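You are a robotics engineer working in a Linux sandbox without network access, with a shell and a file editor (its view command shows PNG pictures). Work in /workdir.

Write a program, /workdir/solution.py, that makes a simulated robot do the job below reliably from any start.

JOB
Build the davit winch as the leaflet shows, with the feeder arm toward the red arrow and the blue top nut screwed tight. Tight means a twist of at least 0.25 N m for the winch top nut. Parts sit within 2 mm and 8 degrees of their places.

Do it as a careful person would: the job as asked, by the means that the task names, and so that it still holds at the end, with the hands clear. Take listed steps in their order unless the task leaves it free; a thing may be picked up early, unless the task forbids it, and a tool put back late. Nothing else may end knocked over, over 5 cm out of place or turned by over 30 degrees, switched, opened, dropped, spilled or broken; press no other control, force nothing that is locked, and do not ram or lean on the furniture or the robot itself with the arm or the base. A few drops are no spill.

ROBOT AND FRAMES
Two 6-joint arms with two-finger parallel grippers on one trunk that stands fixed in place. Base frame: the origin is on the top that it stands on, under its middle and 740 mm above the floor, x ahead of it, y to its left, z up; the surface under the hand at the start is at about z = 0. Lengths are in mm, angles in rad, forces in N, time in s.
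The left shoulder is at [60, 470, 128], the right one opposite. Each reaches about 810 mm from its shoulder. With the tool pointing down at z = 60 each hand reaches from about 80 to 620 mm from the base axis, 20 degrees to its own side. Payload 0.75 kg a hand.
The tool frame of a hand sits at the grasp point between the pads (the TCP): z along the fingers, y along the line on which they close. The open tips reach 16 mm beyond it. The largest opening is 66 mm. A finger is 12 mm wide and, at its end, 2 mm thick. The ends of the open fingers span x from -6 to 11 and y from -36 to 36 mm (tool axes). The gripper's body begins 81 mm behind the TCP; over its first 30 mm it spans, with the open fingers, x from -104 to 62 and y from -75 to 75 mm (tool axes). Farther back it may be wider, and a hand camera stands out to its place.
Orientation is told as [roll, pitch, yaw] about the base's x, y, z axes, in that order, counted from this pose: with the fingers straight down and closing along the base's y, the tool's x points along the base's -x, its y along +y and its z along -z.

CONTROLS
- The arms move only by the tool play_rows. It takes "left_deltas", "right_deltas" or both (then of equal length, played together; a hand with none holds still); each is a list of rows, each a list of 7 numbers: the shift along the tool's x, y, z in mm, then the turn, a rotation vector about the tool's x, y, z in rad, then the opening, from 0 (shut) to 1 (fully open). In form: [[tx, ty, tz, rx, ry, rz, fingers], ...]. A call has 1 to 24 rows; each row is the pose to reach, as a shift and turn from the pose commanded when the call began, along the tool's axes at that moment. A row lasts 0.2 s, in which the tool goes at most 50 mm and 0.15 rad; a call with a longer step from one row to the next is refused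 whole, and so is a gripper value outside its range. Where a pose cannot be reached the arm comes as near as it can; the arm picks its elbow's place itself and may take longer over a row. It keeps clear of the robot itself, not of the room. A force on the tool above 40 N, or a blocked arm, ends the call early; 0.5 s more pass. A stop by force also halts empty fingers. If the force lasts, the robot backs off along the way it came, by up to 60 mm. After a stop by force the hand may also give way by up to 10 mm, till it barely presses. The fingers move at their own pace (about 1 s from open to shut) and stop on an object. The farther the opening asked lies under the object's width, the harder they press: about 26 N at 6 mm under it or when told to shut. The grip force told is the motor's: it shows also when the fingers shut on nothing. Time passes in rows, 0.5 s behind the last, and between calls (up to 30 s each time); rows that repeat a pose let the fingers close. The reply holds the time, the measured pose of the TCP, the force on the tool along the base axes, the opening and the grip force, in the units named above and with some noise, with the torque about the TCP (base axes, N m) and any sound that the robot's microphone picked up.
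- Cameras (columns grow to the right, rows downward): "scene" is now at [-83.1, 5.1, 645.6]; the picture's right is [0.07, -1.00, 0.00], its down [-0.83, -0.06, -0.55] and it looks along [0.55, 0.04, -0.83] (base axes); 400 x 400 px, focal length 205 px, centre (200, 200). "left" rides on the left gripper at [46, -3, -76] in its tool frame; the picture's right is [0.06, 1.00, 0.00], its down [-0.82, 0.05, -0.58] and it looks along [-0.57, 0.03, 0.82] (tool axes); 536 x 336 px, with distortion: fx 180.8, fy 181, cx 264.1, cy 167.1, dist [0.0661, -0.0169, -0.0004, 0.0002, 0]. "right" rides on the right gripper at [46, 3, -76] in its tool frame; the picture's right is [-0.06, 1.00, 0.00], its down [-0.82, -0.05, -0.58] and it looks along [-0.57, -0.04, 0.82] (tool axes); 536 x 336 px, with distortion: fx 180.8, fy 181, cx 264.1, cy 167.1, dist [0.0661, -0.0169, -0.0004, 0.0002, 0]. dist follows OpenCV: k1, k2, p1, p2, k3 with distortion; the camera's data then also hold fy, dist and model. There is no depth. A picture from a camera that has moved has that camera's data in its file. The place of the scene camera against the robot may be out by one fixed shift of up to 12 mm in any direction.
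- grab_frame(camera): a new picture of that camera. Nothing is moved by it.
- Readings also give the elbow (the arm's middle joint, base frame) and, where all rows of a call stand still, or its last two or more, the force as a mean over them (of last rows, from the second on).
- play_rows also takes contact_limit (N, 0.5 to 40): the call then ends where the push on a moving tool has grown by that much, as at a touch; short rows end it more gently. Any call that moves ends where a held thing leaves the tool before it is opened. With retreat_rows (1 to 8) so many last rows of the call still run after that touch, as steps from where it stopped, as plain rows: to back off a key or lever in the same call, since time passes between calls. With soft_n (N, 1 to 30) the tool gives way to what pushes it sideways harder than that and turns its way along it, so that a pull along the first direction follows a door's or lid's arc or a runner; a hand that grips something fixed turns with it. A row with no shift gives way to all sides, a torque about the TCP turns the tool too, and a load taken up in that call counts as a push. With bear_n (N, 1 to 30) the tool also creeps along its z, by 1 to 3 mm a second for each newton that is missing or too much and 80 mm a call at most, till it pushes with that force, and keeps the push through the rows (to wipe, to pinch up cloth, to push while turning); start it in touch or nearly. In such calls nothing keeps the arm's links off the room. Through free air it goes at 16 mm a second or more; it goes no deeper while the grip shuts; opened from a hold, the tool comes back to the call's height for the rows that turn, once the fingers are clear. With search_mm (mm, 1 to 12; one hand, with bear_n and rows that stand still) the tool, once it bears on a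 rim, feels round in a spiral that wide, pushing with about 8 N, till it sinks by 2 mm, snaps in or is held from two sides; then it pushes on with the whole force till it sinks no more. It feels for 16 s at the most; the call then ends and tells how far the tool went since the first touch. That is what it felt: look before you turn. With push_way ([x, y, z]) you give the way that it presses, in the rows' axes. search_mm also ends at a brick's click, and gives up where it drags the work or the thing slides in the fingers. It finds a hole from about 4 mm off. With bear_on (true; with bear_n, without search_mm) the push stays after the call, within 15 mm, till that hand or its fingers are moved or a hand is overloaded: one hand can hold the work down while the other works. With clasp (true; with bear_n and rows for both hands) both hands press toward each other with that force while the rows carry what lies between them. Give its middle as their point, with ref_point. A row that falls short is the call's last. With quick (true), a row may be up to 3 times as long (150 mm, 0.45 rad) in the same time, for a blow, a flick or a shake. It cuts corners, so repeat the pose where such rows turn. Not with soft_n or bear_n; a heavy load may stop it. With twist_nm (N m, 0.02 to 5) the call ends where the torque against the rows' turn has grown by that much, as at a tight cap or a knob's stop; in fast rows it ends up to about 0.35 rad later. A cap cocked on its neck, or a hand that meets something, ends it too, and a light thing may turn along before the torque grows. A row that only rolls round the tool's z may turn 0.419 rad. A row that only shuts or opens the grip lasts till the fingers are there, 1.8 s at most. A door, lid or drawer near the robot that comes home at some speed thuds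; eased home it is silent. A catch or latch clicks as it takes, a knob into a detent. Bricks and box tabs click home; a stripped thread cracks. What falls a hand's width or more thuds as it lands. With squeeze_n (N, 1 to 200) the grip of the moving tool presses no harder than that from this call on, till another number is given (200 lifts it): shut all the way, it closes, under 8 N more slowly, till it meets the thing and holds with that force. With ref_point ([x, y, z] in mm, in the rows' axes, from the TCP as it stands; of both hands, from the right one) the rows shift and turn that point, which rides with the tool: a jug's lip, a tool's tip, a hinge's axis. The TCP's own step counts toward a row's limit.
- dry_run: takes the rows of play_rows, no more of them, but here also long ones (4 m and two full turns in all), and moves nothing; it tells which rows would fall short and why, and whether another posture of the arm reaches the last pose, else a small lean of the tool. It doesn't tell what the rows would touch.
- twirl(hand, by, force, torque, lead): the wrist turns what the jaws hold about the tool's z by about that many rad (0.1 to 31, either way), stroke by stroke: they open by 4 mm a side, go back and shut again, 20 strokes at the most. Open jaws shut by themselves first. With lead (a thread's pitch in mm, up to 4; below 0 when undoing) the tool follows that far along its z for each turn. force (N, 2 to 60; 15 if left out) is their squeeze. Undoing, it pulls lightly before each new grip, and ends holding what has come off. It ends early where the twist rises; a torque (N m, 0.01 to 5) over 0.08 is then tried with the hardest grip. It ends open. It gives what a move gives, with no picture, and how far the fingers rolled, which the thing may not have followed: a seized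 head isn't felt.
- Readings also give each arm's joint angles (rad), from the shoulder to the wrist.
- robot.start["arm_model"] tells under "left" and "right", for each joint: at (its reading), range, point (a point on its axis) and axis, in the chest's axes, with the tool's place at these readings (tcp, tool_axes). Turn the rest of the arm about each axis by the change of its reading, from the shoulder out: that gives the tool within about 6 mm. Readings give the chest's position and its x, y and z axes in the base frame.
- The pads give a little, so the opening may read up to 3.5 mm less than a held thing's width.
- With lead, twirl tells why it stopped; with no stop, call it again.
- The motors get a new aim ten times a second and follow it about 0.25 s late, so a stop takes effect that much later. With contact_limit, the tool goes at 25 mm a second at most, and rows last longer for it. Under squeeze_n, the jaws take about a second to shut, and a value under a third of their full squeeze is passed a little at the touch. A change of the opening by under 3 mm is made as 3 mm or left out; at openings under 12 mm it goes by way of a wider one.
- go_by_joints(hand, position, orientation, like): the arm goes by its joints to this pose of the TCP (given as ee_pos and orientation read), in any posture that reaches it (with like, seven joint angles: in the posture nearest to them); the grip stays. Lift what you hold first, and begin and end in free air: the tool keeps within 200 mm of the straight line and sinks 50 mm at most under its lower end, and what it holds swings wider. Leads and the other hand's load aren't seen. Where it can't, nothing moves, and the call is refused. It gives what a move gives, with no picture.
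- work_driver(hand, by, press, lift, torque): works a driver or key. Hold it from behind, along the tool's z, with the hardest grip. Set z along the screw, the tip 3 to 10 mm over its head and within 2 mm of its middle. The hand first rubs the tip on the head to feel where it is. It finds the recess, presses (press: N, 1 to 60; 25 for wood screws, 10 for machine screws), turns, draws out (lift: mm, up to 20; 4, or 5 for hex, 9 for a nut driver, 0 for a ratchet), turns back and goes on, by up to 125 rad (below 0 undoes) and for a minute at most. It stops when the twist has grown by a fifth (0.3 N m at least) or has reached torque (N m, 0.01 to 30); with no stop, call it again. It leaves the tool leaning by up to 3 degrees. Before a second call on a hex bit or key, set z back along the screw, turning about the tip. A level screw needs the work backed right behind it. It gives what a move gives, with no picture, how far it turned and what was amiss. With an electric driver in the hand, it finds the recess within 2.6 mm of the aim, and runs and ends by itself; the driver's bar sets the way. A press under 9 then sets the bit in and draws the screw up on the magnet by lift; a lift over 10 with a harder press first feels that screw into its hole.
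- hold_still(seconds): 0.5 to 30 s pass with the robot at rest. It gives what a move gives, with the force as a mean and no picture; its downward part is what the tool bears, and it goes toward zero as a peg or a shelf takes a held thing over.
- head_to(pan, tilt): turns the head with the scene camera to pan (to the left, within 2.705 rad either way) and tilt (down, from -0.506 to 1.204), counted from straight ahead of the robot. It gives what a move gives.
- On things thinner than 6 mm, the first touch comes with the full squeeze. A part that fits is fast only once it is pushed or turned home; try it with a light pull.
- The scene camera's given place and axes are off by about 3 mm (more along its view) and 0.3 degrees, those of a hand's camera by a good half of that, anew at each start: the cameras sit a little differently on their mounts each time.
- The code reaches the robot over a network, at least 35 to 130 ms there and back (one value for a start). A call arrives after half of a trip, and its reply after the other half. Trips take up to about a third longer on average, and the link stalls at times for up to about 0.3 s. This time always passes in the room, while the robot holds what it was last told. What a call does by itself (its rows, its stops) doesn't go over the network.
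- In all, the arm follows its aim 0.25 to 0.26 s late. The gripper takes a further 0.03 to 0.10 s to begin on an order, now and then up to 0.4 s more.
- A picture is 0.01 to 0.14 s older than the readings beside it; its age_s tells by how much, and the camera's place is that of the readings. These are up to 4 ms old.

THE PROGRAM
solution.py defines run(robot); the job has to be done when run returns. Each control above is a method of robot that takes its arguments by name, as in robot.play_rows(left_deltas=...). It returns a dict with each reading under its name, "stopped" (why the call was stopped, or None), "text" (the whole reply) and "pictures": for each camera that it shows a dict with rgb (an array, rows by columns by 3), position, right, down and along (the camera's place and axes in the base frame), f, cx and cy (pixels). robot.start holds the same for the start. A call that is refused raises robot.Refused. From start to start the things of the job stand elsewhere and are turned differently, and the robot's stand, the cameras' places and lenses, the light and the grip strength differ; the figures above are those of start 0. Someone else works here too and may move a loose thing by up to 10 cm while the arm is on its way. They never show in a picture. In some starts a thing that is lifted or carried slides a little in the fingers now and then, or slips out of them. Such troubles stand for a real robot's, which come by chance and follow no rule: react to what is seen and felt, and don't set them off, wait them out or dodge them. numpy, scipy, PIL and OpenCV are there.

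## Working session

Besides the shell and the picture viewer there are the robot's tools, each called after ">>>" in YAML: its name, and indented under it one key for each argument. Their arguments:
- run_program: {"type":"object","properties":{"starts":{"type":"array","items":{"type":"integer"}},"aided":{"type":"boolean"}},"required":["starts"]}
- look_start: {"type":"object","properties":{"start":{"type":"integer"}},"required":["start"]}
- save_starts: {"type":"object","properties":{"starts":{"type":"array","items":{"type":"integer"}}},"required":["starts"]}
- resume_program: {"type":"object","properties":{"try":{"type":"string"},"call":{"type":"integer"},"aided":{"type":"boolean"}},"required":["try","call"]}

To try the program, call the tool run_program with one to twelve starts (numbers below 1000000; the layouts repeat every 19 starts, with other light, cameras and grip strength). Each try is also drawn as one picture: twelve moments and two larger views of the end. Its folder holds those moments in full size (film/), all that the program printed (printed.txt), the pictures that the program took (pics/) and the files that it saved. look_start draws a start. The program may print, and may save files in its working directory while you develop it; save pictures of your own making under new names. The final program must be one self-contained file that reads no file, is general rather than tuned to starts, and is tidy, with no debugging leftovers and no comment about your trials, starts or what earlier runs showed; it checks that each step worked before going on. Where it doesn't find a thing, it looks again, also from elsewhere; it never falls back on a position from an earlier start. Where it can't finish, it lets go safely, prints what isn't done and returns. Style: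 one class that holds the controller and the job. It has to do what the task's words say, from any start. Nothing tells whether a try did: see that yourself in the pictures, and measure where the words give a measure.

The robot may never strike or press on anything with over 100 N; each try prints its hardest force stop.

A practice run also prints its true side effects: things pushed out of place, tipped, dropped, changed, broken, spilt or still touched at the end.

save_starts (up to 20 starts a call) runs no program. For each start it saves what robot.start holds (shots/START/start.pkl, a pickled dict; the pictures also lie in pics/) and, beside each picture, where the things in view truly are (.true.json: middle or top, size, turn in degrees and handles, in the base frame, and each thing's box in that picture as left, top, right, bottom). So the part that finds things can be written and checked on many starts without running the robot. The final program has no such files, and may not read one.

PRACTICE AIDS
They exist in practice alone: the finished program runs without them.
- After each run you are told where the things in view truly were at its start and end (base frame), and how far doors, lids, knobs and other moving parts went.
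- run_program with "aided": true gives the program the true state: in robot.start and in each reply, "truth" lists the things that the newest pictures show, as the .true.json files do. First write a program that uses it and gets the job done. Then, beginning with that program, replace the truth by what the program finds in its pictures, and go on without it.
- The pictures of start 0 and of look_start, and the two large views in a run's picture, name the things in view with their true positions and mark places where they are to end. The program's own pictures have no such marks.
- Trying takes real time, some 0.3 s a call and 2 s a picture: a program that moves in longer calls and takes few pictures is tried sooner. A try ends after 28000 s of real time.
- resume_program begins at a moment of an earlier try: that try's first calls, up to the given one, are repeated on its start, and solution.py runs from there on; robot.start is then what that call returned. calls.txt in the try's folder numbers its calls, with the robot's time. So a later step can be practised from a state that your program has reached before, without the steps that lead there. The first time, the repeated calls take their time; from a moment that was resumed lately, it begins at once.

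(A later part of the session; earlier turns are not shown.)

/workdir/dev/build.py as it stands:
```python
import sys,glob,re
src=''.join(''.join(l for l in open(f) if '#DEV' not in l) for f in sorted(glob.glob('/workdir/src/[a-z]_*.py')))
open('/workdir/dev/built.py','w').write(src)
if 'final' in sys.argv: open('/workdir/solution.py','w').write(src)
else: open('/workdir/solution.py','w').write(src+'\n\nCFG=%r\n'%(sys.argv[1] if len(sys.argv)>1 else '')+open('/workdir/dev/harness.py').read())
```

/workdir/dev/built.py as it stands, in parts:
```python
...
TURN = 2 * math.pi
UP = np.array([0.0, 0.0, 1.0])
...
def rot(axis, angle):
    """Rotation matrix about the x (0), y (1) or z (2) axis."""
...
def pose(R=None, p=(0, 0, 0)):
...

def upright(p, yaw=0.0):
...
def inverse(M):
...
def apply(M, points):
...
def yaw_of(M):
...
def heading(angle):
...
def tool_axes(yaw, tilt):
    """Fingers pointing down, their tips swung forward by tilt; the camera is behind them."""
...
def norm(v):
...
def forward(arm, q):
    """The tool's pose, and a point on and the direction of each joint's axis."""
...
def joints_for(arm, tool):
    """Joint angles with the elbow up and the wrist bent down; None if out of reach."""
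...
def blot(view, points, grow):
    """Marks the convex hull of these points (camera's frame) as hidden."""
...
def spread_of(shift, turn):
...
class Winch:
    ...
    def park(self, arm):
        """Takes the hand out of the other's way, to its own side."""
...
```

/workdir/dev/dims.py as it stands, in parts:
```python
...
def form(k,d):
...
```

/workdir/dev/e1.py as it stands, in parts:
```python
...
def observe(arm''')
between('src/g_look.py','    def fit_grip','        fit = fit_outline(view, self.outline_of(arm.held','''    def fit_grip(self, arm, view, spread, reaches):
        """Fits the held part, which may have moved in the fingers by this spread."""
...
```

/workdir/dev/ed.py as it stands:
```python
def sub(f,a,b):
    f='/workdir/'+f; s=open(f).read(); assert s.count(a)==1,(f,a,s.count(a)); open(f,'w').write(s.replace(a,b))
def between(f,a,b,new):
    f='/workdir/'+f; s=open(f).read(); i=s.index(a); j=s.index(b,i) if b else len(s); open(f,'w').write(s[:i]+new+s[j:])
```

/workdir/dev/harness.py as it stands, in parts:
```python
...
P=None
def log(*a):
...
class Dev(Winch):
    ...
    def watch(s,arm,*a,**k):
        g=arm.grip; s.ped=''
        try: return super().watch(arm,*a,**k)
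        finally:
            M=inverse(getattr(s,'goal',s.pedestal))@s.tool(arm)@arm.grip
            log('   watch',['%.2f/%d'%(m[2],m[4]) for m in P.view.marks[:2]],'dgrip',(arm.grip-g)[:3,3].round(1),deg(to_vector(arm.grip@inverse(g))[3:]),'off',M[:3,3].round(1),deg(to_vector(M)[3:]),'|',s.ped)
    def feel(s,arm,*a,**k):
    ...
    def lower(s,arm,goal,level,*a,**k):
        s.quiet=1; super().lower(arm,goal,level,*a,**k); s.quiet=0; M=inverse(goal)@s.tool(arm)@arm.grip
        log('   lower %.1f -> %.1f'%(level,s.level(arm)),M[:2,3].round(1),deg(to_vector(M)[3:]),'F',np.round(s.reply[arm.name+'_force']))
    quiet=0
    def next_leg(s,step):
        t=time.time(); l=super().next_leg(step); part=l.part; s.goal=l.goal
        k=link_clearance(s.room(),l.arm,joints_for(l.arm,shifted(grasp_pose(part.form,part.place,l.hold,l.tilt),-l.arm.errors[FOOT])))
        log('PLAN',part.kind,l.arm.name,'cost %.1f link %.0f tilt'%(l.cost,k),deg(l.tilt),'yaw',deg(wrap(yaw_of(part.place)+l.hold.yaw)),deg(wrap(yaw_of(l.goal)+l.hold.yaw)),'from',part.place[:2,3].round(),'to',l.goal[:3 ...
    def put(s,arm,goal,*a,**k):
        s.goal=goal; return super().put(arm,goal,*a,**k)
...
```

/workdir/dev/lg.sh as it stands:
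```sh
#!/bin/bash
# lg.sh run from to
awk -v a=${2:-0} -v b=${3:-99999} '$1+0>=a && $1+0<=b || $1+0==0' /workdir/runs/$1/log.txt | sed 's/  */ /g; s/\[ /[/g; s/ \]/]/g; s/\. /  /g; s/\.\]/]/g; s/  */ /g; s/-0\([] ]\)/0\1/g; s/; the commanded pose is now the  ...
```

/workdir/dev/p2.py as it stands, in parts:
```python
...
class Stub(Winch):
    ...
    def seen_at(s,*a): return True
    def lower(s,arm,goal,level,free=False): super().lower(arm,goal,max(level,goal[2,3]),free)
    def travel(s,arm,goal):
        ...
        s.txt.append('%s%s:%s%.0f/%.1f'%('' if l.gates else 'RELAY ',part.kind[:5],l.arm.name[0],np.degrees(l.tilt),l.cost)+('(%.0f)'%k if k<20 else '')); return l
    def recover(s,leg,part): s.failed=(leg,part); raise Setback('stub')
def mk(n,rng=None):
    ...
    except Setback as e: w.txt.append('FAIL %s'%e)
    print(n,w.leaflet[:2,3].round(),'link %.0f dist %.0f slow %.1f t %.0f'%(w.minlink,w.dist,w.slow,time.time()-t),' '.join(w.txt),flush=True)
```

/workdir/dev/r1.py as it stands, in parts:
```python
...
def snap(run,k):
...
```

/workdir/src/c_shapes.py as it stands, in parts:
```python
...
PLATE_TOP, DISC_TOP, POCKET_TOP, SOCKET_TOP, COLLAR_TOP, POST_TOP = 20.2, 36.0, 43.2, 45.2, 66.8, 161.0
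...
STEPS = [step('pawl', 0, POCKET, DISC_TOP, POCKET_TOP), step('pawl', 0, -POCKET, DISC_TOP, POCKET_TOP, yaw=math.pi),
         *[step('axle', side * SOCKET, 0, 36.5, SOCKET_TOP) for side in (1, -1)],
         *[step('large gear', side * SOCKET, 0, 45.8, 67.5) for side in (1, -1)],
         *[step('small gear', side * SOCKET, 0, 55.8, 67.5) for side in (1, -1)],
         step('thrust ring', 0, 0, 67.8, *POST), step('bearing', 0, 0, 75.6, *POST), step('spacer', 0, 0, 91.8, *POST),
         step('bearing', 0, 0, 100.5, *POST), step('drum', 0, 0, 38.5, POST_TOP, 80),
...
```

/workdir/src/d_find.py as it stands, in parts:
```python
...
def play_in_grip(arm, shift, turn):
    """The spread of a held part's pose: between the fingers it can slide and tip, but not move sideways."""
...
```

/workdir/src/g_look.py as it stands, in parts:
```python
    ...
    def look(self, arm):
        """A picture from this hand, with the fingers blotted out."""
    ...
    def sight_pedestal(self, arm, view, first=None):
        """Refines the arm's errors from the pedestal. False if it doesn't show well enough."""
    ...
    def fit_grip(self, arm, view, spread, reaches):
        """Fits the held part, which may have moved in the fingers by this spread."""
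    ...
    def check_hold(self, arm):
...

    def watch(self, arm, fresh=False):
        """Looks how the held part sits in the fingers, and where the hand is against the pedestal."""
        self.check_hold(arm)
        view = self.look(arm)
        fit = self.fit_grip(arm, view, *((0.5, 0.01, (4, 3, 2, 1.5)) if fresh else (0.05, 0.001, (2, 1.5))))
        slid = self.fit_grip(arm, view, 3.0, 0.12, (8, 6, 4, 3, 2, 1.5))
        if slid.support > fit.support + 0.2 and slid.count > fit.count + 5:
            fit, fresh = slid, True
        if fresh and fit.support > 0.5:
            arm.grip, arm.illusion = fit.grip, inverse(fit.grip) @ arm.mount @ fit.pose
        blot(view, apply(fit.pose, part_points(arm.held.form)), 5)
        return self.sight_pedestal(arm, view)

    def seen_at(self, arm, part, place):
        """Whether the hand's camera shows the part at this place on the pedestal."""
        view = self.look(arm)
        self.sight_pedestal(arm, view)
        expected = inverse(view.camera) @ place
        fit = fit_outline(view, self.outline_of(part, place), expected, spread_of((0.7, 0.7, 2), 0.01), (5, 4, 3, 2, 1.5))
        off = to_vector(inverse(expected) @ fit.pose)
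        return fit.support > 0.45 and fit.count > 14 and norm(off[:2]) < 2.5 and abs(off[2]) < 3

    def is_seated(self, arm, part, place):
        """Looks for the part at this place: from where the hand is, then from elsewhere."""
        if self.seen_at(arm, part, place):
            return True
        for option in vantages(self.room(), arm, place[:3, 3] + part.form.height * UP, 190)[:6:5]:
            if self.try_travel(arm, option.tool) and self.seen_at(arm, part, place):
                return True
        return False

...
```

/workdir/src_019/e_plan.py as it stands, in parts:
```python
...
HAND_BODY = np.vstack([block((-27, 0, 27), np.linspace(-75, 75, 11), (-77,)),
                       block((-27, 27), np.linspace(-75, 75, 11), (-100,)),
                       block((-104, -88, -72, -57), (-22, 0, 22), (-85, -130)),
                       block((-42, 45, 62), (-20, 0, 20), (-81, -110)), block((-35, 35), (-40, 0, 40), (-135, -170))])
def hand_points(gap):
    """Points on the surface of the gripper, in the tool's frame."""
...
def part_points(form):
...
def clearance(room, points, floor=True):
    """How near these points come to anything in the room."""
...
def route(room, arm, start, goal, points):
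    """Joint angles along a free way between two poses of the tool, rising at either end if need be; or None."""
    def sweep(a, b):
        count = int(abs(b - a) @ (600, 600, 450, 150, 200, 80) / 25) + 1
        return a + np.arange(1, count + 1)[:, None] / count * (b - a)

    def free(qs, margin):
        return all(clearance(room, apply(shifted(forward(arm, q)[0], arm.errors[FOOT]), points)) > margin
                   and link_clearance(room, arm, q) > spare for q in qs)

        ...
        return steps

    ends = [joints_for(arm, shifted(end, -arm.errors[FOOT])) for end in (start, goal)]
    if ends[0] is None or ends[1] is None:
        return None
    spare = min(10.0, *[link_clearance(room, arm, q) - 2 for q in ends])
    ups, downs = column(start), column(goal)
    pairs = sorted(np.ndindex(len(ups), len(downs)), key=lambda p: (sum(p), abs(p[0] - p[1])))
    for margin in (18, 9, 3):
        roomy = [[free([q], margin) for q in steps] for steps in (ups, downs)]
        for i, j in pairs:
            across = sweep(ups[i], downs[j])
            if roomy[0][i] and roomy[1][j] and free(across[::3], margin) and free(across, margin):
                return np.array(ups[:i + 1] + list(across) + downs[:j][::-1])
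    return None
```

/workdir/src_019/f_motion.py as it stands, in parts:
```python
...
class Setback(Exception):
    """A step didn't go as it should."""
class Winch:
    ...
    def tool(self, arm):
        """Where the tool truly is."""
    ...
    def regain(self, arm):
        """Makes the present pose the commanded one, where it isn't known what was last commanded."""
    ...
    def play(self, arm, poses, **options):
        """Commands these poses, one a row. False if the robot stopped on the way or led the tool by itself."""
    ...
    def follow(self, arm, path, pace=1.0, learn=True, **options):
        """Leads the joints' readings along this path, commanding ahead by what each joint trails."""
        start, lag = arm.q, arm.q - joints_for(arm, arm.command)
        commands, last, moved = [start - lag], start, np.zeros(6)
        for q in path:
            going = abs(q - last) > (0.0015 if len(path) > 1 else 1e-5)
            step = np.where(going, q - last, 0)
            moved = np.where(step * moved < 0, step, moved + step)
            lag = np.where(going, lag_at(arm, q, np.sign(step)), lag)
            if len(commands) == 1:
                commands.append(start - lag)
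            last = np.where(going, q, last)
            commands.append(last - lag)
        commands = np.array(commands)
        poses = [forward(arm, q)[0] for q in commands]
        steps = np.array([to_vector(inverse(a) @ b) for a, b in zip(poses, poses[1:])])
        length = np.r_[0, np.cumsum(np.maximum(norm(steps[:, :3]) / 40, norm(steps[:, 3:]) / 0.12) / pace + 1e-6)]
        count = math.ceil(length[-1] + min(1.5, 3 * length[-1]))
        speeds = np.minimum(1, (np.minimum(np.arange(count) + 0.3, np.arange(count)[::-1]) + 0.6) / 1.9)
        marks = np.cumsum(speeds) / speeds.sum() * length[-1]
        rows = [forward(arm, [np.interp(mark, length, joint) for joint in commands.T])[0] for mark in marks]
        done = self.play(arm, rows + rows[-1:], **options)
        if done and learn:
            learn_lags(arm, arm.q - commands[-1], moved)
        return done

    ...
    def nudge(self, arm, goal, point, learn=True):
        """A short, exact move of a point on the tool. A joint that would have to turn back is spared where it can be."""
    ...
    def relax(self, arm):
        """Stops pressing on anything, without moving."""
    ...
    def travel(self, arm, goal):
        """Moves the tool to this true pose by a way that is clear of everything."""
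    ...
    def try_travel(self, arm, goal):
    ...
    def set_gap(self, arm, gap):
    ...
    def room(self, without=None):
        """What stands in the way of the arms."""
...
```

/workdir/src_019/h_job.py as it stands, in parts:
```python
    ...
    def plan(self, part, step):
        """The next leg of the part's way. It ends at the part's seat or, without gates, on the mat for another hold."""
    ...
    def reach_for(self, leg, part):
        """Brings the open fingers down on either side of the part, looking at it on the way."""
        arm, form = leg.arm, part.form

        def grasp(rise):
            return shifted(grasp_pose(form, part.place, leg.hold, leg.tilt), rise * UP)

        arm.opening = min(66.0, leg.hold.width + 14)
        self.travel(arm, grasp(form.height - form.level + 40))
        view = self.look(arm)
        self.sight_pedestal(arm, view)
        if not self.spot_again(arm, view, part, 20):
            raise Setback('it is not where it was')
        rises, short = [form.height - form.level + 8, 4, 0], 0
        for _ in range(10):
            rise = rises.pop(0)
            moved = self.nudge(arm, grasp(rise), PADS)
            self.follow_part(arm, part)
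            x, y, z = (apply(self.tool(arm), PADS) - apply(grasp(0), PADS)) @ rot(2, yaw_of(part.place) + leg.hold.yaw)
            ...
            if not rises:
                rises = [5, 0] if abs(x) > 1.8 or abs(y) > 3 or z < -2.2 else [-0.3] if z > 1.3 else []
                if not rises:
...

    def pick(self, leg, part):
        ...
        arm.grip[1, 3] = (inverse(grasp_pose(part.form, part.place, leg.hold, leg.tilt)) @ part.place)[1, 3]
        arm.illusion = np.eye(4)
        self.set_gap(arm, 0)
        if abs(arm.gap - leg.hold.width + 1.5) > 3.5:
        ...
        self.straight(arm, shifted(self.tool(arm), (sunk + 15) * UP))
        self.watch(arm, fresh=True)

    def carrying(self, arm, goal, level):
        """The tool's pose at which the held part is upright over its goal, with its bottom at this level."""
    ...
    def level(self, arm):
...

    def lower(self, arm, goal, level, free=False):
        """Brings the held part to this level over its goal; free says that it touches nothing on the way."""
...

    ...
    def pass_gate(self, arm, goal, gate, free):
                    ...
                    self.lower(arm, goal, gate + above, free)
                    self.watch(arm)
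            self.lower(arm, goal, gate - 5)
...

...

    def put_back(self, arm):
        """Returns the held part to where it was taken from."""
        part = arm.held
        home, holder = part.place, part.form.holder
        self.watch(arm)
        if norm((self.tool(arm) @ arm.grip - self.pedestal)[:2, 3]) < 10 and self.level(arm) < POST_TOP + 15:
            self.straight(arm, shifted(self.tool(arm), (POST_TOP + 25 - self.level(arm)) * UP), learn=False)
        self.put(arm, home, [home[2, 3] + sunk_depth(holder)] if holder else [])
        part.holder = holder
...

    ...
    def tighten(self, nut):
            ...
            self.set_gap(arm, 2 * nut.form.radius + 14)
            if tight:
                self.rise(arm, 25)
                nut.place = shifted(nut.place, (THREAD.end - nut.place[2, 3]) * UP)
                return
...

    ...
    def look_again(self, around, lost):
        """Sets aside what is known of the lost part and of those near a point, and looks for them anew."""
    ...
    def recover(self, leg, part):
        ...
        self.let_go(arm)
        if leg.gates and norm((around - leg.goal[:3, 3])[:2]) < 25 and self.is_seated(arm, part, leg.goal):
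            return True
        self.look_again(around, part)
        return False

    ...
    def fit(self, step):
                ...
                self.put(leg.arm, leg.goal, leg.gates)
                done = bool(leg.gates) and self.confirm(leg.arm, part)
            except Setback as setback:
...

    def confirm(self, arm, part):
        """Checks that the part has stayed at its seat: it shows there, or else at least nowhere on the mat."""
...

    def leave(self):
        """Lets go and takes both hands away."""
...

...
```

View /tmp/m1.png

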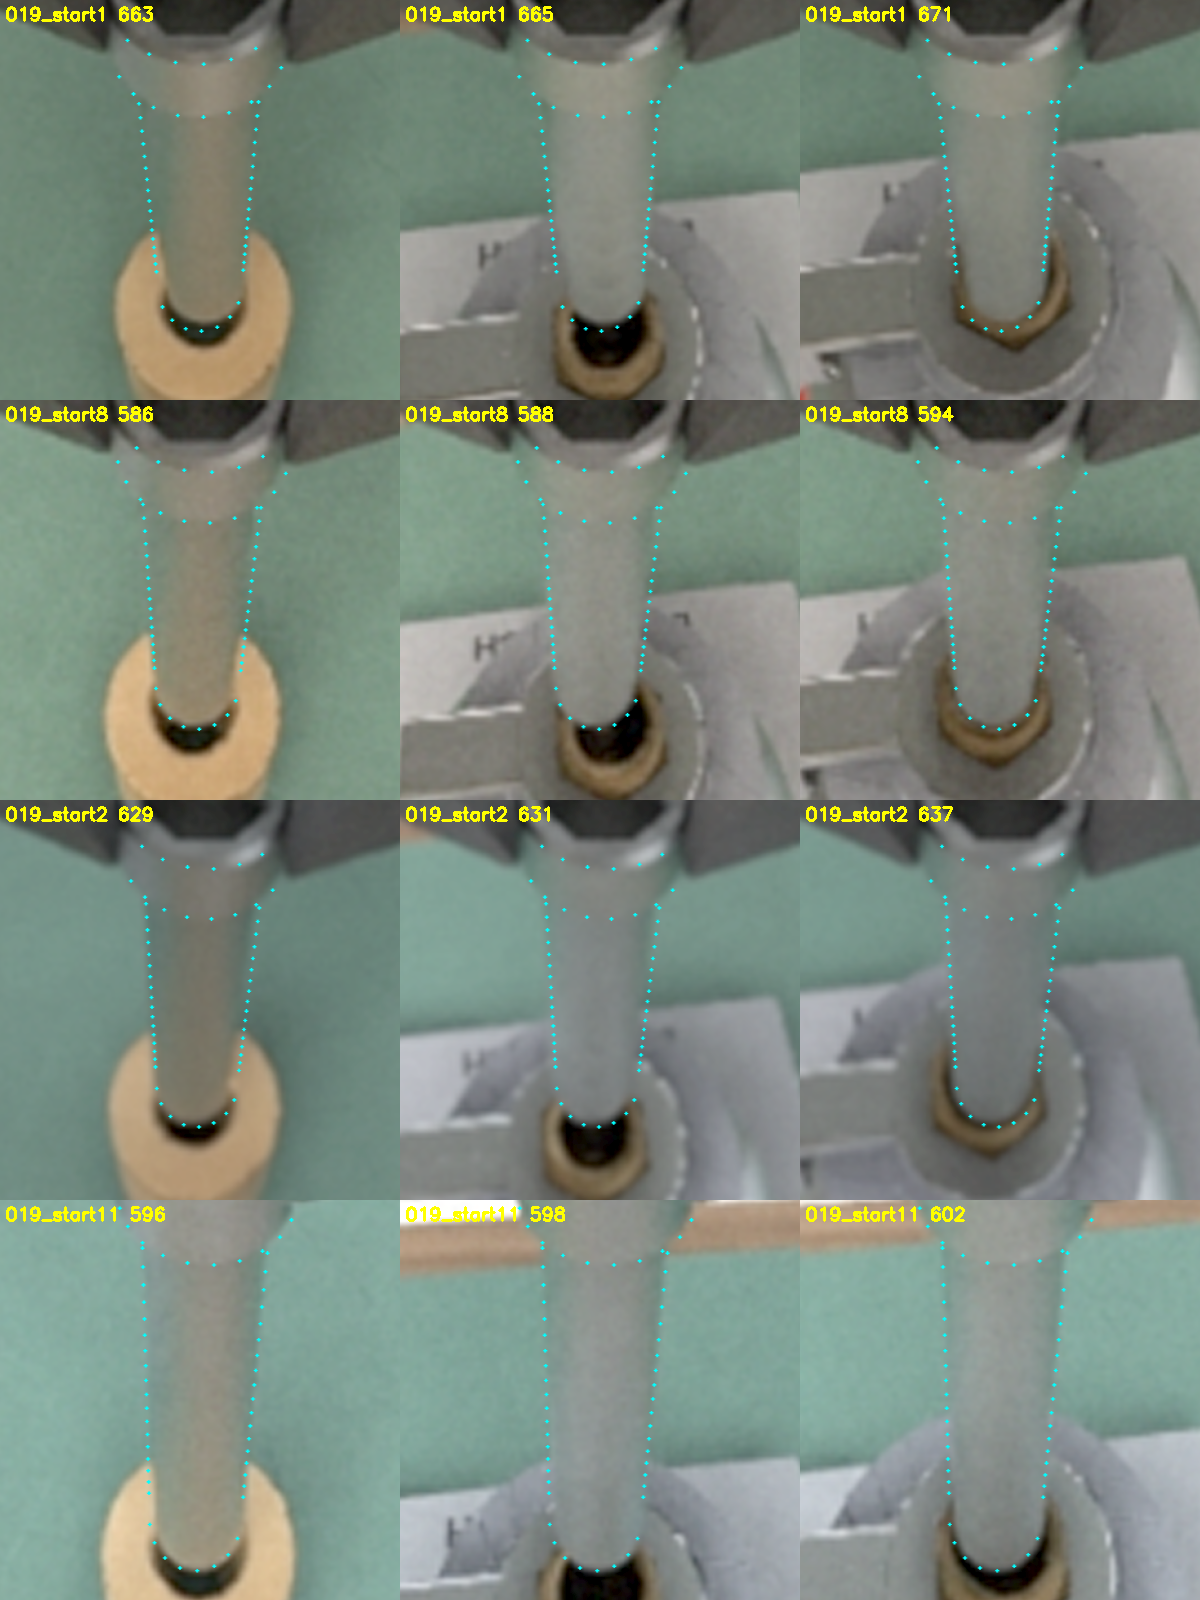

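```bash
cd /workdir/dev; cat > e2.py <<'E'
from ed import *
between('src/g_look.py','    def watch(self','    def seen_at','''    def watch(self, arm, guided=False):
        """Looks how the held part sits in the fingers, and where the hand is against the pedestal.

        Faint edges mislead, so a large slide is believed only where the part has ceased to show as it did.
        A part that is guided can slide only up or down.
        """
        self.check_hold(arm)
        view = self.look(arm)
        fit = kept = self.fit_grip(arm, view, play_in_grip(arm, 0.05, 0.001), (2, 1.5))
        if not guided:
            near = self.fit_grip(arm, view, play_in_grip(arm, 0.7, 0.015), (6, 4, 3, 2, 1.5))
            fit = near if near.support > max(0.5, fit.support + 0.08) else fit
        if fit.support < 0.55 * arm.matched:
            spread = spread_of((0.2, 0.2, 3), 0.003) if guided else play_in_grip(arm, 3.0, 0.12)
            slid = self.fit_grip(arm, view, spread, (8, 6, 4, 3, 2, 1.5))
            fit = slid if slid.support > fit.support + 0.3 and slid.count >= 10 else fit
        if fit is not kept:
            arm.grip, arm.illusion = fit.grip, inverse(fit.grip) @ arm.mount @ fit.pose
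        arm.matched = (arm.matched + fit.support) / 2
        blot(view, apply(fit.pose, part_points(arm.held.form)), 5)
        self.sight_pedestal(arm, view)

''')
sub('src/g_look.py',"190)[:6:5]:\n            if self.try_travel(arm, option.tool) and","190)[:11:5]:\n            if self.try_travel(arm, option.tool) and")
sub('src/h_job.py',"""        for _ in range(10):
            rise = rises.pop(0)""","""        for _ in range(14):
            rise = rises.pop(0)""")
sub('src/h_job.py',"rises = [5, 0] if abs(x)","rises = [10, 4, 0] if abs(x)")
sub('src/h_job.py',"        arm.illusion = np.eye(4)\n","        arm.taken, arm.illusion, arm.matched = arm.grip, np.eye(4), 0.75\n")
sub('src/h_job.py',"self.watch(arm, fresh=True)","self.watch(arm)")
between('src/h_job.py','    def lower(self','    def put_back','''    def astray(self, arm, goal):
        """How far the held part is from the upright line through its goal."""
        return norm((self.tool(arm) @ arm.grip - goal)[:2, 3])

    def lower(self, arm, goal, level, guided=True):
        """Brings the held part to this level over its goal, and looks at it."""
        body = apply(self.carrying(arm, goal, max(level, goal[2, 3])), HAND_BODY)
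        if clearance(self.room(arm.held), body) < 1:
            raise Setback('it has slid so that the hand has no room')
        self.nudge(arm, self.carrying(arm, goal, level), arm.grip[:3, 3], not guided)
        self.watch(arm, guided)

    def feel(self, arm):
        """Lets the robot feel round for the way down."""
        self.play(arm, [arm.command] * 3, bear_n=5, push_way=list(map(float, -arm.command[2, :3])), search_mm=3)
        self.watch(arm, True)

    def pass_gate(self, arm, goal, gate, guided):
        """Brings the held part past a level from which it is guided. False if it doesn't go in."""
        for above in (10, 5.5, 2):
            if self.level(arm) > gate + above + 1.5:
                self.lower(arm, goal, gate + above, guided)
        if self.level(arm) > gate - 2:
            if not guided and self.astray(arm, goal) > 4:
                return False
            self.lower(arm, goal, gate - 5)
        if self.level(arm) > gate - 2:
            self.feel(arm)
        return self.level(arm) < gate - 2

    def press_home(self, arm, goal, gates):
        """Lowers the held part onto its seat. False if it sticks, though it is felt round and turned to and fro."""
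        seat = goal[2, 3]
        if self.level(arm) > seat + 12:
            self.lower(arm, goal, seat + 6, bool(gates))
        for beyond_seat in (2, 5):
            self.lower(arm, goal, seat - beyond_seat)
            if self.level(arm) < seat + 1:
                break
        if not gates:
            return self.level(arm) < seat + 8
        if self.level(arm) > seat + 2.5:
            self.feel(arm)
        for turn in (0.06, -0.06, 0.15, -0.15, 0.0):
            if seat + 2.2 < self.level(arm) < gates[-1] - 5:
                self.lower(arm, goal @ pose(rot(2, turn)), seat - 4)
        return self.level(arm) < seat + 2.5 and self.astray(arm, goal) < 5

    def put(self, arm, goal, gates):
        """Sets the held part down at its goal and lets go of it."""
        part, top = arm.held, max([goal[2, 3], *gates])
        self.travel(arm, self.carrying(arm, goal, top + 25))
        for attempt in range(5):
            self.watch(arm)
            if all(self.pass_gate(arm, goal, gate, gate < top) for gate in gates) and self.press_home(arm, goal, gates):
                self.relax(arm)
                self.set_gap(arm, arm.gap + (7.5 if gates else 14))
                arm.held, part.place = None, goal
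                self.rise(arm, 25)
                return
            self.rise(arm, max(10, top + 20 - self.level(arm)))
            # The picture may have misled or missed a slide: trust by turns the picture and the grip as it was taken.
            arm.matched = 1.2
            if attempt == 2:
                arm.grip, arm.illusion, arm.matched = arm.taken, np.eye(4), 0.0
        raise Setback('it does not go in')

''')
between('src/h_job.py','    def put_back','        self.put(arm, home','''    def put_back(self, arm):
        """Returns the held part to where it was taken from."""
        part = arm.held
        home, holder = part.place, part.form.holder
        if self.astray(arm, self.pedestal) < 10 and self.level(arm) < POST_TOP + 15:
            self.rise(arm, POST_TOP + 25 - self.level(arm))
''')
sub('src/h_job.py',"""        if leg.gates and norm((around - leg.goal[:3, 3])[:2]) < 25 and self.is_seated(arm, part, leg.goal):
            return True
""","""        if leg.gates and norm((around - leg.goal[:3, 3])[:2]) < 25:
            return self.confirm(leg)
""")
sub('src/h_job.py',"self.confirm(leg.arm, part)","self.confirm(leg)")
between('src/h_job.py','    def confirm','    def leave','''    def confirm(self, leg):
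        """Whether the part shows at its seat. If it doesn't, it is looked for on the mat."""
        if self.is_seated(leg.arm, leg.part, leg.goal):
            return True
        self.look_again(leg.goal[:3, 3] * (1, 1, 0), leg.part)
        return False

''')
sub('src/h_job.py',"""            if tight:
                self.rise(arm, 25)""","""            if tight:
                self.regain(arm)
                self.rise(arm, 25)""")
sub('src/f_motion.py',"""        if done and learn:
            learn_lags""","""        if done and learn and abs(arm.q - last).max() > 0.045:
            self.regain(arm)
        elif done and learn:
            learn_lags""")
between('src/e_plan.py','    for margin in (18, 9, 3):',None,'''    for margin, rolled in ((18, None), (9, None), (12, 0), (12, 1), (3, None), (3, 0), (3, 1)):
        roomy = [[free([q], margin) for q in steps] for steps in (ups, downs)]
        for a, b in ((i, j) for i, j in pairs if roomy[0][i] and roomy[1][j]):
            corner = (ups[a], downs[b])
            corner = ups[a] if rolled is None else np.r_[corner[rolled][:5], corner[1 - rolled][5]]
            across = np.vstack([sweep(ups[a], corner), sweep(corner, downs[b])])
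            if free(across[::3], margin) and free(across, margin):
                return np.array(ups[:a + 1] + list(across) + downs[:b][::-1])
    return None
''')
sub('src/e_plan.py','''    """Joint angles along a free way between two poses of the tool, rising at either end if need be; or None."""''','''    """Joint angles along a free way between two poses of the tool, or None.

    If need be the tool rises at either end, and the hand does all its rolling at one end.
    """''')
sub('dev/harness.py',"""        s.quiet=1; super().lower(arm,goal,level,*a,**k); s.quiet=0; M=inverse(goal)@s.tool(arm)@arm.grip
        log(""","""        s.quiet=1
        try: super().lower(arm,goal,level,*a,**k)
        finally: s.quiet=0
        M=inverse(goal)@s.tool(arm)@arm.grip
        log(""")
sub('dev/harness.py',"P.view.marks[:2]],'dgrip'","P.view.marks[:-1]] if P.view else '','dgrip'")
sub('dev/harness.py',"""    def put(s,arm,goal,*a,**k):""","""    def pass_gate(s,arm,goal,gate,*a):
        r=super().pass_gate(arm,goal,gate,*a)
        if not r: log('RETRY gate',gate)
        return r
    def press_home(s,arm,goal,*a):
        r=super().press_home(arm,goal,*a)
        if not r: log('RETRY home')
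        return r
    def put(s,arm,goal,*a,**k):""")
sub('dev/p2.py',"def lower(s,arm,goal,level,free=False): super().lower(arm,goal,max(level,goal[2,3]),free)","""def lower(s,arm,goal,level,guided=True):
        s.body=min(s.body,(clearance(s.room(arm.held),apply(s.carrying(arm,goal,max(level,goal[2,3])),HAND_BODY)),arm.held.kind)); super().lower(arm,goal,max(level,goal[2,3]),guided)
    body=(99,'')""")
sub('dev/p2.py',"print(n,w.leaflet","print(n,w.body,w.leaflet")
E
python3 e2.py; python3 build.py "draw=0"; cat > q.py <<'E'
from r1 import *
w=snap('019_start6','r0054'); a=w.arms[1]; room=w.room(a.held); pts=np.vstack([hand_points(a.gap),apply(a.grip,part_points(a.held.form))]); t=w.tool(a)
l=w.plan(a.held,STEPS[0]); g=w.carrying(a,l.goal,68); t0=time.time(); p=route(room,a,t,g,pts); print(time.time()-t0, None if p is None else np.degrees(p[::3]).round())
E
python3 q.py; python3 p2.py 0 1
```

```text
4.14761209487915 None
0 (np.float64(6.273023748149853), 'axle') [195. 258.] link 7 dist 87 slow 0.3 t 41 pawl:r36/5.0 RELAY pawl:r10/9.6 pawl:r36/4.6 axle:l20/0.9 axle:r20/0.9 large:l28/0.8 large:r28/0.7 small:l36/7.2(11) small:r20/3.8 thrus:l20/0.7 beari:l20/1.9 space:r28/4.1 beari:r28/2.9 drum:l10/0.0 black:l28/0.7 grey :l28/1.9(15) feede:l10/3.9 spind:l10/3.3 top n:l36/8.7(7) stroke left 4.4
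1 (np.float64(7.119524462140951), 'axle') [150. 258.] link 1 dist 91 slow 0.5 t 49 pawl:r36/5.0 RELAY pawl:r10/9.6 pawl:r36/4.6 axle:l28/1.2 axle:r20/0.9 large:l36/2.4(17) large:r28/0.7 RELAY small:r10/10.2 small:l36/5.2 small:r20/3.8 thrus:r28/1.0 beari:l20/1.9 space:r28/4.1 beari:r28/2.9 drum:l10/0.0 black:l28/1.2(19) grey :l36/4.7(12) feede:l20/4.1 spind:l10/3.3 RELAY top n:l44/16.5(1) top n:l28/0.4 stroke left 4.4
```

```bash
cd /workdir/dev; python3 r1.py; dev/lg.sh 2>/dev/null; ./lg.sh 019_start6 40 70 | grep -v found | head -50
```

```text
0 [ 1.06  0.89  0.46  0.01  1.5  -0.  ] 8.247717643858225 175.7931140474781
10 [ 1.06  0.93  0.35  0.01  1.57 -0.  ] 8.247717643858225 175.8007682184493
0 [ 1.92 -0.16  2.56 -0.81  0.94  2.15] 23.590625686655045 186.44884897436913
30 [ 1.92 -0.25  2.52 -0.75  1.04  2.04] 40.0 186.44884897436913
60 [ 1.92 -0.33  2.46 -0.7   1.14  1.94] 40.0 186.44884897436913
90 [ 1.92 -0.39  2.4  -0.67  1.24  1.85] 40.0 186.44884897436913
0 [ 1.24  0.69  1.1  -0.5   0.91  0.92] 9.34599266157153 104.9488599180552
30 [ 1.24  0.67  1.04 -0.47  0.98  0.87] 11.252838044441681 104.95355480358066
60 [ 1.24  0.65  0.96 -0.45  1.06  0.82] 14.55339497436968 104.96221351702886
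90 [ 1.24  0.65  0.86 -0.42  1.15  0.77] 20.86628149272161 104.96172991168226
[ 100. -224.  140.] 40 186
[  99. -184.  155.] 40 148
[ 104. -143.  168.] 40 111
[ 115. -102.  178.] 21 76
[131. -62. 186.] -5 41
[153. -25. 191.] 3 8
[180.  10. 194.] 7 -3
[212.  41. 195.] 38 15
[249.  67. 193.] 40 46
[289.  88. 190.] 40 76
[331. 102. 185.] 21 105
 42 120 travel right [121 -207 162] miss [-1.1 -0.4 -2.3]
 43 120 right ped none 1.00
 43 120 RECOVERED False
 43 120 PLAN pawl right cost 4.7 link 185 tilt 36.0 yaw 19.6 31.5 from [105 -216] to [338 108 36] 0.8s
 44 126 travel right [98 -219 85] miss [0.3 0.2 0.8]
 45 126 part 0.90/74 odd 0.9 at [106.1 -219.5] 32.4 moved [0.7 -3.9] arm [0.2 -0.1 -0.4] | ped none 0.00
 46 129 straight z 53.4 miss [0.8 0 1.5] [0 0.2 -0.1] F [-1.8, 1.8, 5.2]
 46 129 nudge z 42.4 miss [0.7 0 1.5] [0 0.2 -0.1]
 47 129 part 0.86/60 odd 1.0 at [105.9 -219.4] 32.1 moved [-0.1 0] arm [-0.1 -0.2 -0.6] | ped none 0.00
 48 130 nudge z 28.9 miss [-2.4 -0.9 -0.8] [-0.3 0.5 0.4]
 49 130 part 0.91/64 odd 1.7 at [106.2 -219] 32.4 moved [0.2 0.4] arm [-0.4 0.1 -0.1] | ped none 0.00
 50 132 nudge z 24.9 miss [-0.9 -0.1 -0.4] [0 0.1 0.2]
 51 132 part 0.86/60 odd 1.0 at [106.4 -218.8] 32.6 moved [0.2 0.2] arm [0 -0.1 0.2] | ped none 0.00
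 52 134 gap 0 -> 8.3 32.5
 53 135 straight z 50.0 miss [0.5 -0.8 -0.5] [-0.1 -0.1 -0.3] F [1.9, -0.1, -8.7]
 54 135 watch ['0.82/27', '1.00/35'] dgrip [-0.4 0.2 0.1] [0 0 0] off [-394.4 -69.1 -12.7] [-0.3 0.1 -12.8] | ped none 0.00
 54 135 SETBACK pawl no free way
 54 135 SNAP r0054
 55 135 watch ['0.82/27', '1.00/35'] dgrip [0 0 0] [0 0 0] off [-394.2 -68.5 -12.2] [-0.2 0.1 -12.8] | ped none 0.00
 56 139 travel right [98 -223 61] miss [0.8 -0.2 -0.7]
 57 139 watch ['0.82/27', '1.00/35'] dgrip [0 0 0] [0 0 0] off [1.1 -1.1 25.4] [-0.2 -0.1 -0.2] | ped none 0.00
 58 141 lower 15.0 -> 12.6 [-2.3 -0.4] [-0.1 0.4 0.2] F [-1 1 6]
 59 141 watch ['0.82/27', '0.97/34'] dgrip [0 0 0] [0 0 0] off [-1.7 -0.7 4.5] [-0.1 0.4 0.1] | ped none 0.00
 60 143 lower 7.0 -> 7.9 [-1.8 0.8] [0 -0.1 0.5] F [-4 -6 18]
 61 143 watch ['0.88/29', '1.00/33'] dgrip [0 0 0] [0 0 0] off [-0.9 0.6 -0.5] [-0.1 -0.1 0.4] | ped none 0.00
 63 145 gap 22.3 -> 22.4 0.0
 64 147 straight z 59.9 miss [-0.1 -0.6 -1.3] [-0.4 0 0.1] F [1.4, 0.1, -7.8]
 64 147 RECOVERED False
 64 147 PLAN pawl right cost 4.7 link 187 tilt 36.0 yaw 19.1 31.5 from [106 -219] to [338 108 36] 0.8s
 65 149 travel right [99 -222 85] miss [1.3 -2.8 -3.6]
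 66 149 part 0.83/58 odd 0.5 at [103.2 -219.8] 32.1 moved [-3.1 -0.9] arm [0 0 -0.1] | ped none 0.00
 67 151 nudge z 42.4 miss [-2.8 -1.8 -1.7] [-0.5 0.9 0.3]
 68 151 part 0.83/58 odd 0.9 at [103.4 -219.7] 32.3 moved [0.2 0] arm [-0.1 0.2 -0.3] | ped none 0.00
 69 153 nudge z 28.9 miss [-3.1 0.7 -0.8] [-0.2 0.7 0.9]
 70 153 part 0.83/58 odd 1.3 at [103.6 -219.5] 32.2 moved [0.2 0.2] arm [-0.2 -0.1 -0.2] | ped none 0.00
```

```bash
cd /workdir/dev; cat > e3.py <<'E'
from ed import *
between('src/e_plan.py','    for margin, rolled in',None,'''    joint = np.arange(6)
    direct, detours = [joint < 0], [joint == 0, joint != 0, joint == 5, joint != 5]
    for margin, ways in ((18, direct), (9, direct), (14, detours), (3, direct + detours)):
        roomy = [[free([q], margin) for q in steps] for steps in (ups, downs)]
        for i, j, first in ((i, j, first) for i, j in pairs if roomy[0][i] and roomy[1][j] for first in ways):
            corner = np.where(first, downs[j], ups[i])
            across = np.vstack([sweep(ups[i], corner), sweep(corner, downs[j])])
            if free(across[::3], margin) and free(across, margin):
                return np.array(ups[:i + 1] + list(across) + downs[:j][::-1])
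    return None
''')
sub('src/e_plan.py',"If need be the tool rises at either end, and the hand does all its rolling at one end.","If need be the tool rises at either end, and the waist or the wrist turns before or after the other joints.")
E
python3 e3.py; python3 build.py "draw=0"; python3 q.py
cat > p3.py <<'E'
# stress test: parts displaced at random, planning and routes only
from p2 import *
import multiprocessing as mp
def one(n):
    rng=np.random.default_rng(n); w=mk([0,1,2,3,4,5,6,8,11,14][n%10],rng); moved=[]
    for a in w.arms: w.park(a)
    for p in w.loose:
        if p.holder or rng.random()>.5: continue
        for _ in range(30):
            d=heading(rng.uniform(0,TURN))*rng.uniform(30,100); at=p.place[:3,3]+d
            loc=apply(inverse(w.mat.place),at)
            if (abs(loc[:2])<w.mat.half-p.form.radius).all() and clearance(w.room(p),at[None]+3*UP,floor=False)>min(39,p.form.radius+12) and min(norm((at-o.place[:3,3])[:2])-o.form.radius for o in w.loose if o is not p)>p.form.radius+12 and (p.form.radius<30 or norm((at-w.pedestal[:3,3])[:2])>125+p.form.radius):
                p.place=upright(at,yaw_of(p.place)+rng.uniform(-.6,.6)); break
    out=[]
    for st in STEPS:
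        try: w.fit(st)
        except Setback as e:
            ps=[p for p in w.loose if p.kind==st.kind]; ctx=e.__context__
            out.append('FAIL %s: %s / %s at %s'%(st.kind,e,ctx,[p.place[:2,3].round().tolist() for p in ps]))
            p=ps[0]; w.loose=[o for o in w.loose if o is not p]; p.place=w.pedestal@st.seat; p.holder=[]; w.fitted.append(p)
            for a in w.arms: a.held=None; a.parked=False; a.q=joints_for(a,pose(tool_axes(0,.2),a.shoulder*(1,1,0)+(330,0,300))); a.command=a.read=forward(a,a.q)[0]
    return n,w.body[0].round(1),round(w.minlink),round(w.slow,1),sum('RELAY' in t for t in w.txt),out
if __name__=='__main__':
    with mp.Pool(2) as p:
        for r in p.imap(one,range(int(sys.argv[1]),int(sys.argv[2]))): print(*r,flush=True)
E
sed -i 's/    def recover(s,leg,part)/    def survey(s,*a): pass\n    def recover(s,leg,part)/' p2.py; time OMP_NUM_THREADS=1 python3 p3.py 0 16
```

```text
1.2969112396240234 [[110.  -9. 147. -47.  54. 123.]
 [105. -14. 144. -43.  60. 117.]
 [ 99. -14. 144. -43.  60. 117.]
 [ 92. -14. 144. -43.  60. 117.]
 [ 85. -14. 144. -43.  60. 117.]
 [ 78. -14. 144. -43.  60. 117.]
 [ 71. -14. 144. -43.  60. 117.]
 [ 71. -12. 139. -42.  60. 113.]
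 [ 71.  -9. 134. -41.  61. 110.]
 [ 71.  -7. 130. -40.  62. 106.]
 [ 71.  -4. 125. -39.  62. 102.]
 [ 71.  -2. 120. -38.  63.  99.]
 [ 71.   1. 115. -37.  63.  95.]
 [ 71.   3. 110. -36.  64.  92.]
 [ 71.   6. 105. -35.  64.  88.]
 [ 71.   8. 100. -34.  65.  84.]
 [ 71.  11.  95. -34.  66.  81.]
 [ 71.  13.  91. -33.  66.  77.]
 [ 71.  16.  86. -32.  67.  74.]
 [ 71.  18.  81. -31.  67.  70.]
 [ 71.  21.  76. -30.  68.  67.]
 [ 71.  23.  71. -29.  69.  63.]
 [ 71.  26.  66. -28.  69.  59.]
 [ 71.  29.  61. -27.  70.  56.]
 [ 71.  31.  56. -26.  70.  52.]
 [ 71.  34.  51. -25.  71.  49.]
 [ 71.  36.  47. -24.  71.  45.]
 [ 71.  39.  42. -23.  72.  42.]
 [ 71.  38.  60. -27.  56.  50.]]
0 6.3 7 0.3 0 []
1 7.1 1 0.5 3 []
2 7.0 4 1.2 4 []
3 5.2 6 0.3 3 ['FAIL top nut: no hold is found / None at [[696.0, 202.0]]']
4 7.0 13 0.4 2 []
5 7.0 0 0.4 3 []
6 7.0 9 0.3 2 []
7 7.0 6 0.7 2 []
8 7.1 -8 0.4 4 []
9 7.0 8 0.5 1 []
10 6.3 15 0.5 2 []
11 7.1 1 0.6 3 []
12 7.1 19 1.2 2 ['FAIL top nut: no hold is found / None at [[702.0, 230.0]]']
13 7.0 -6 0.3 1 ['FAIL top nut: no hold is found / None at [[726.0, 264.0]]']
14 7.1 5 0.4 2 []
15 7.0 0 0.9 4 []
real	7m35.319s
user	14m36.867s
sys	0m3.749s
```

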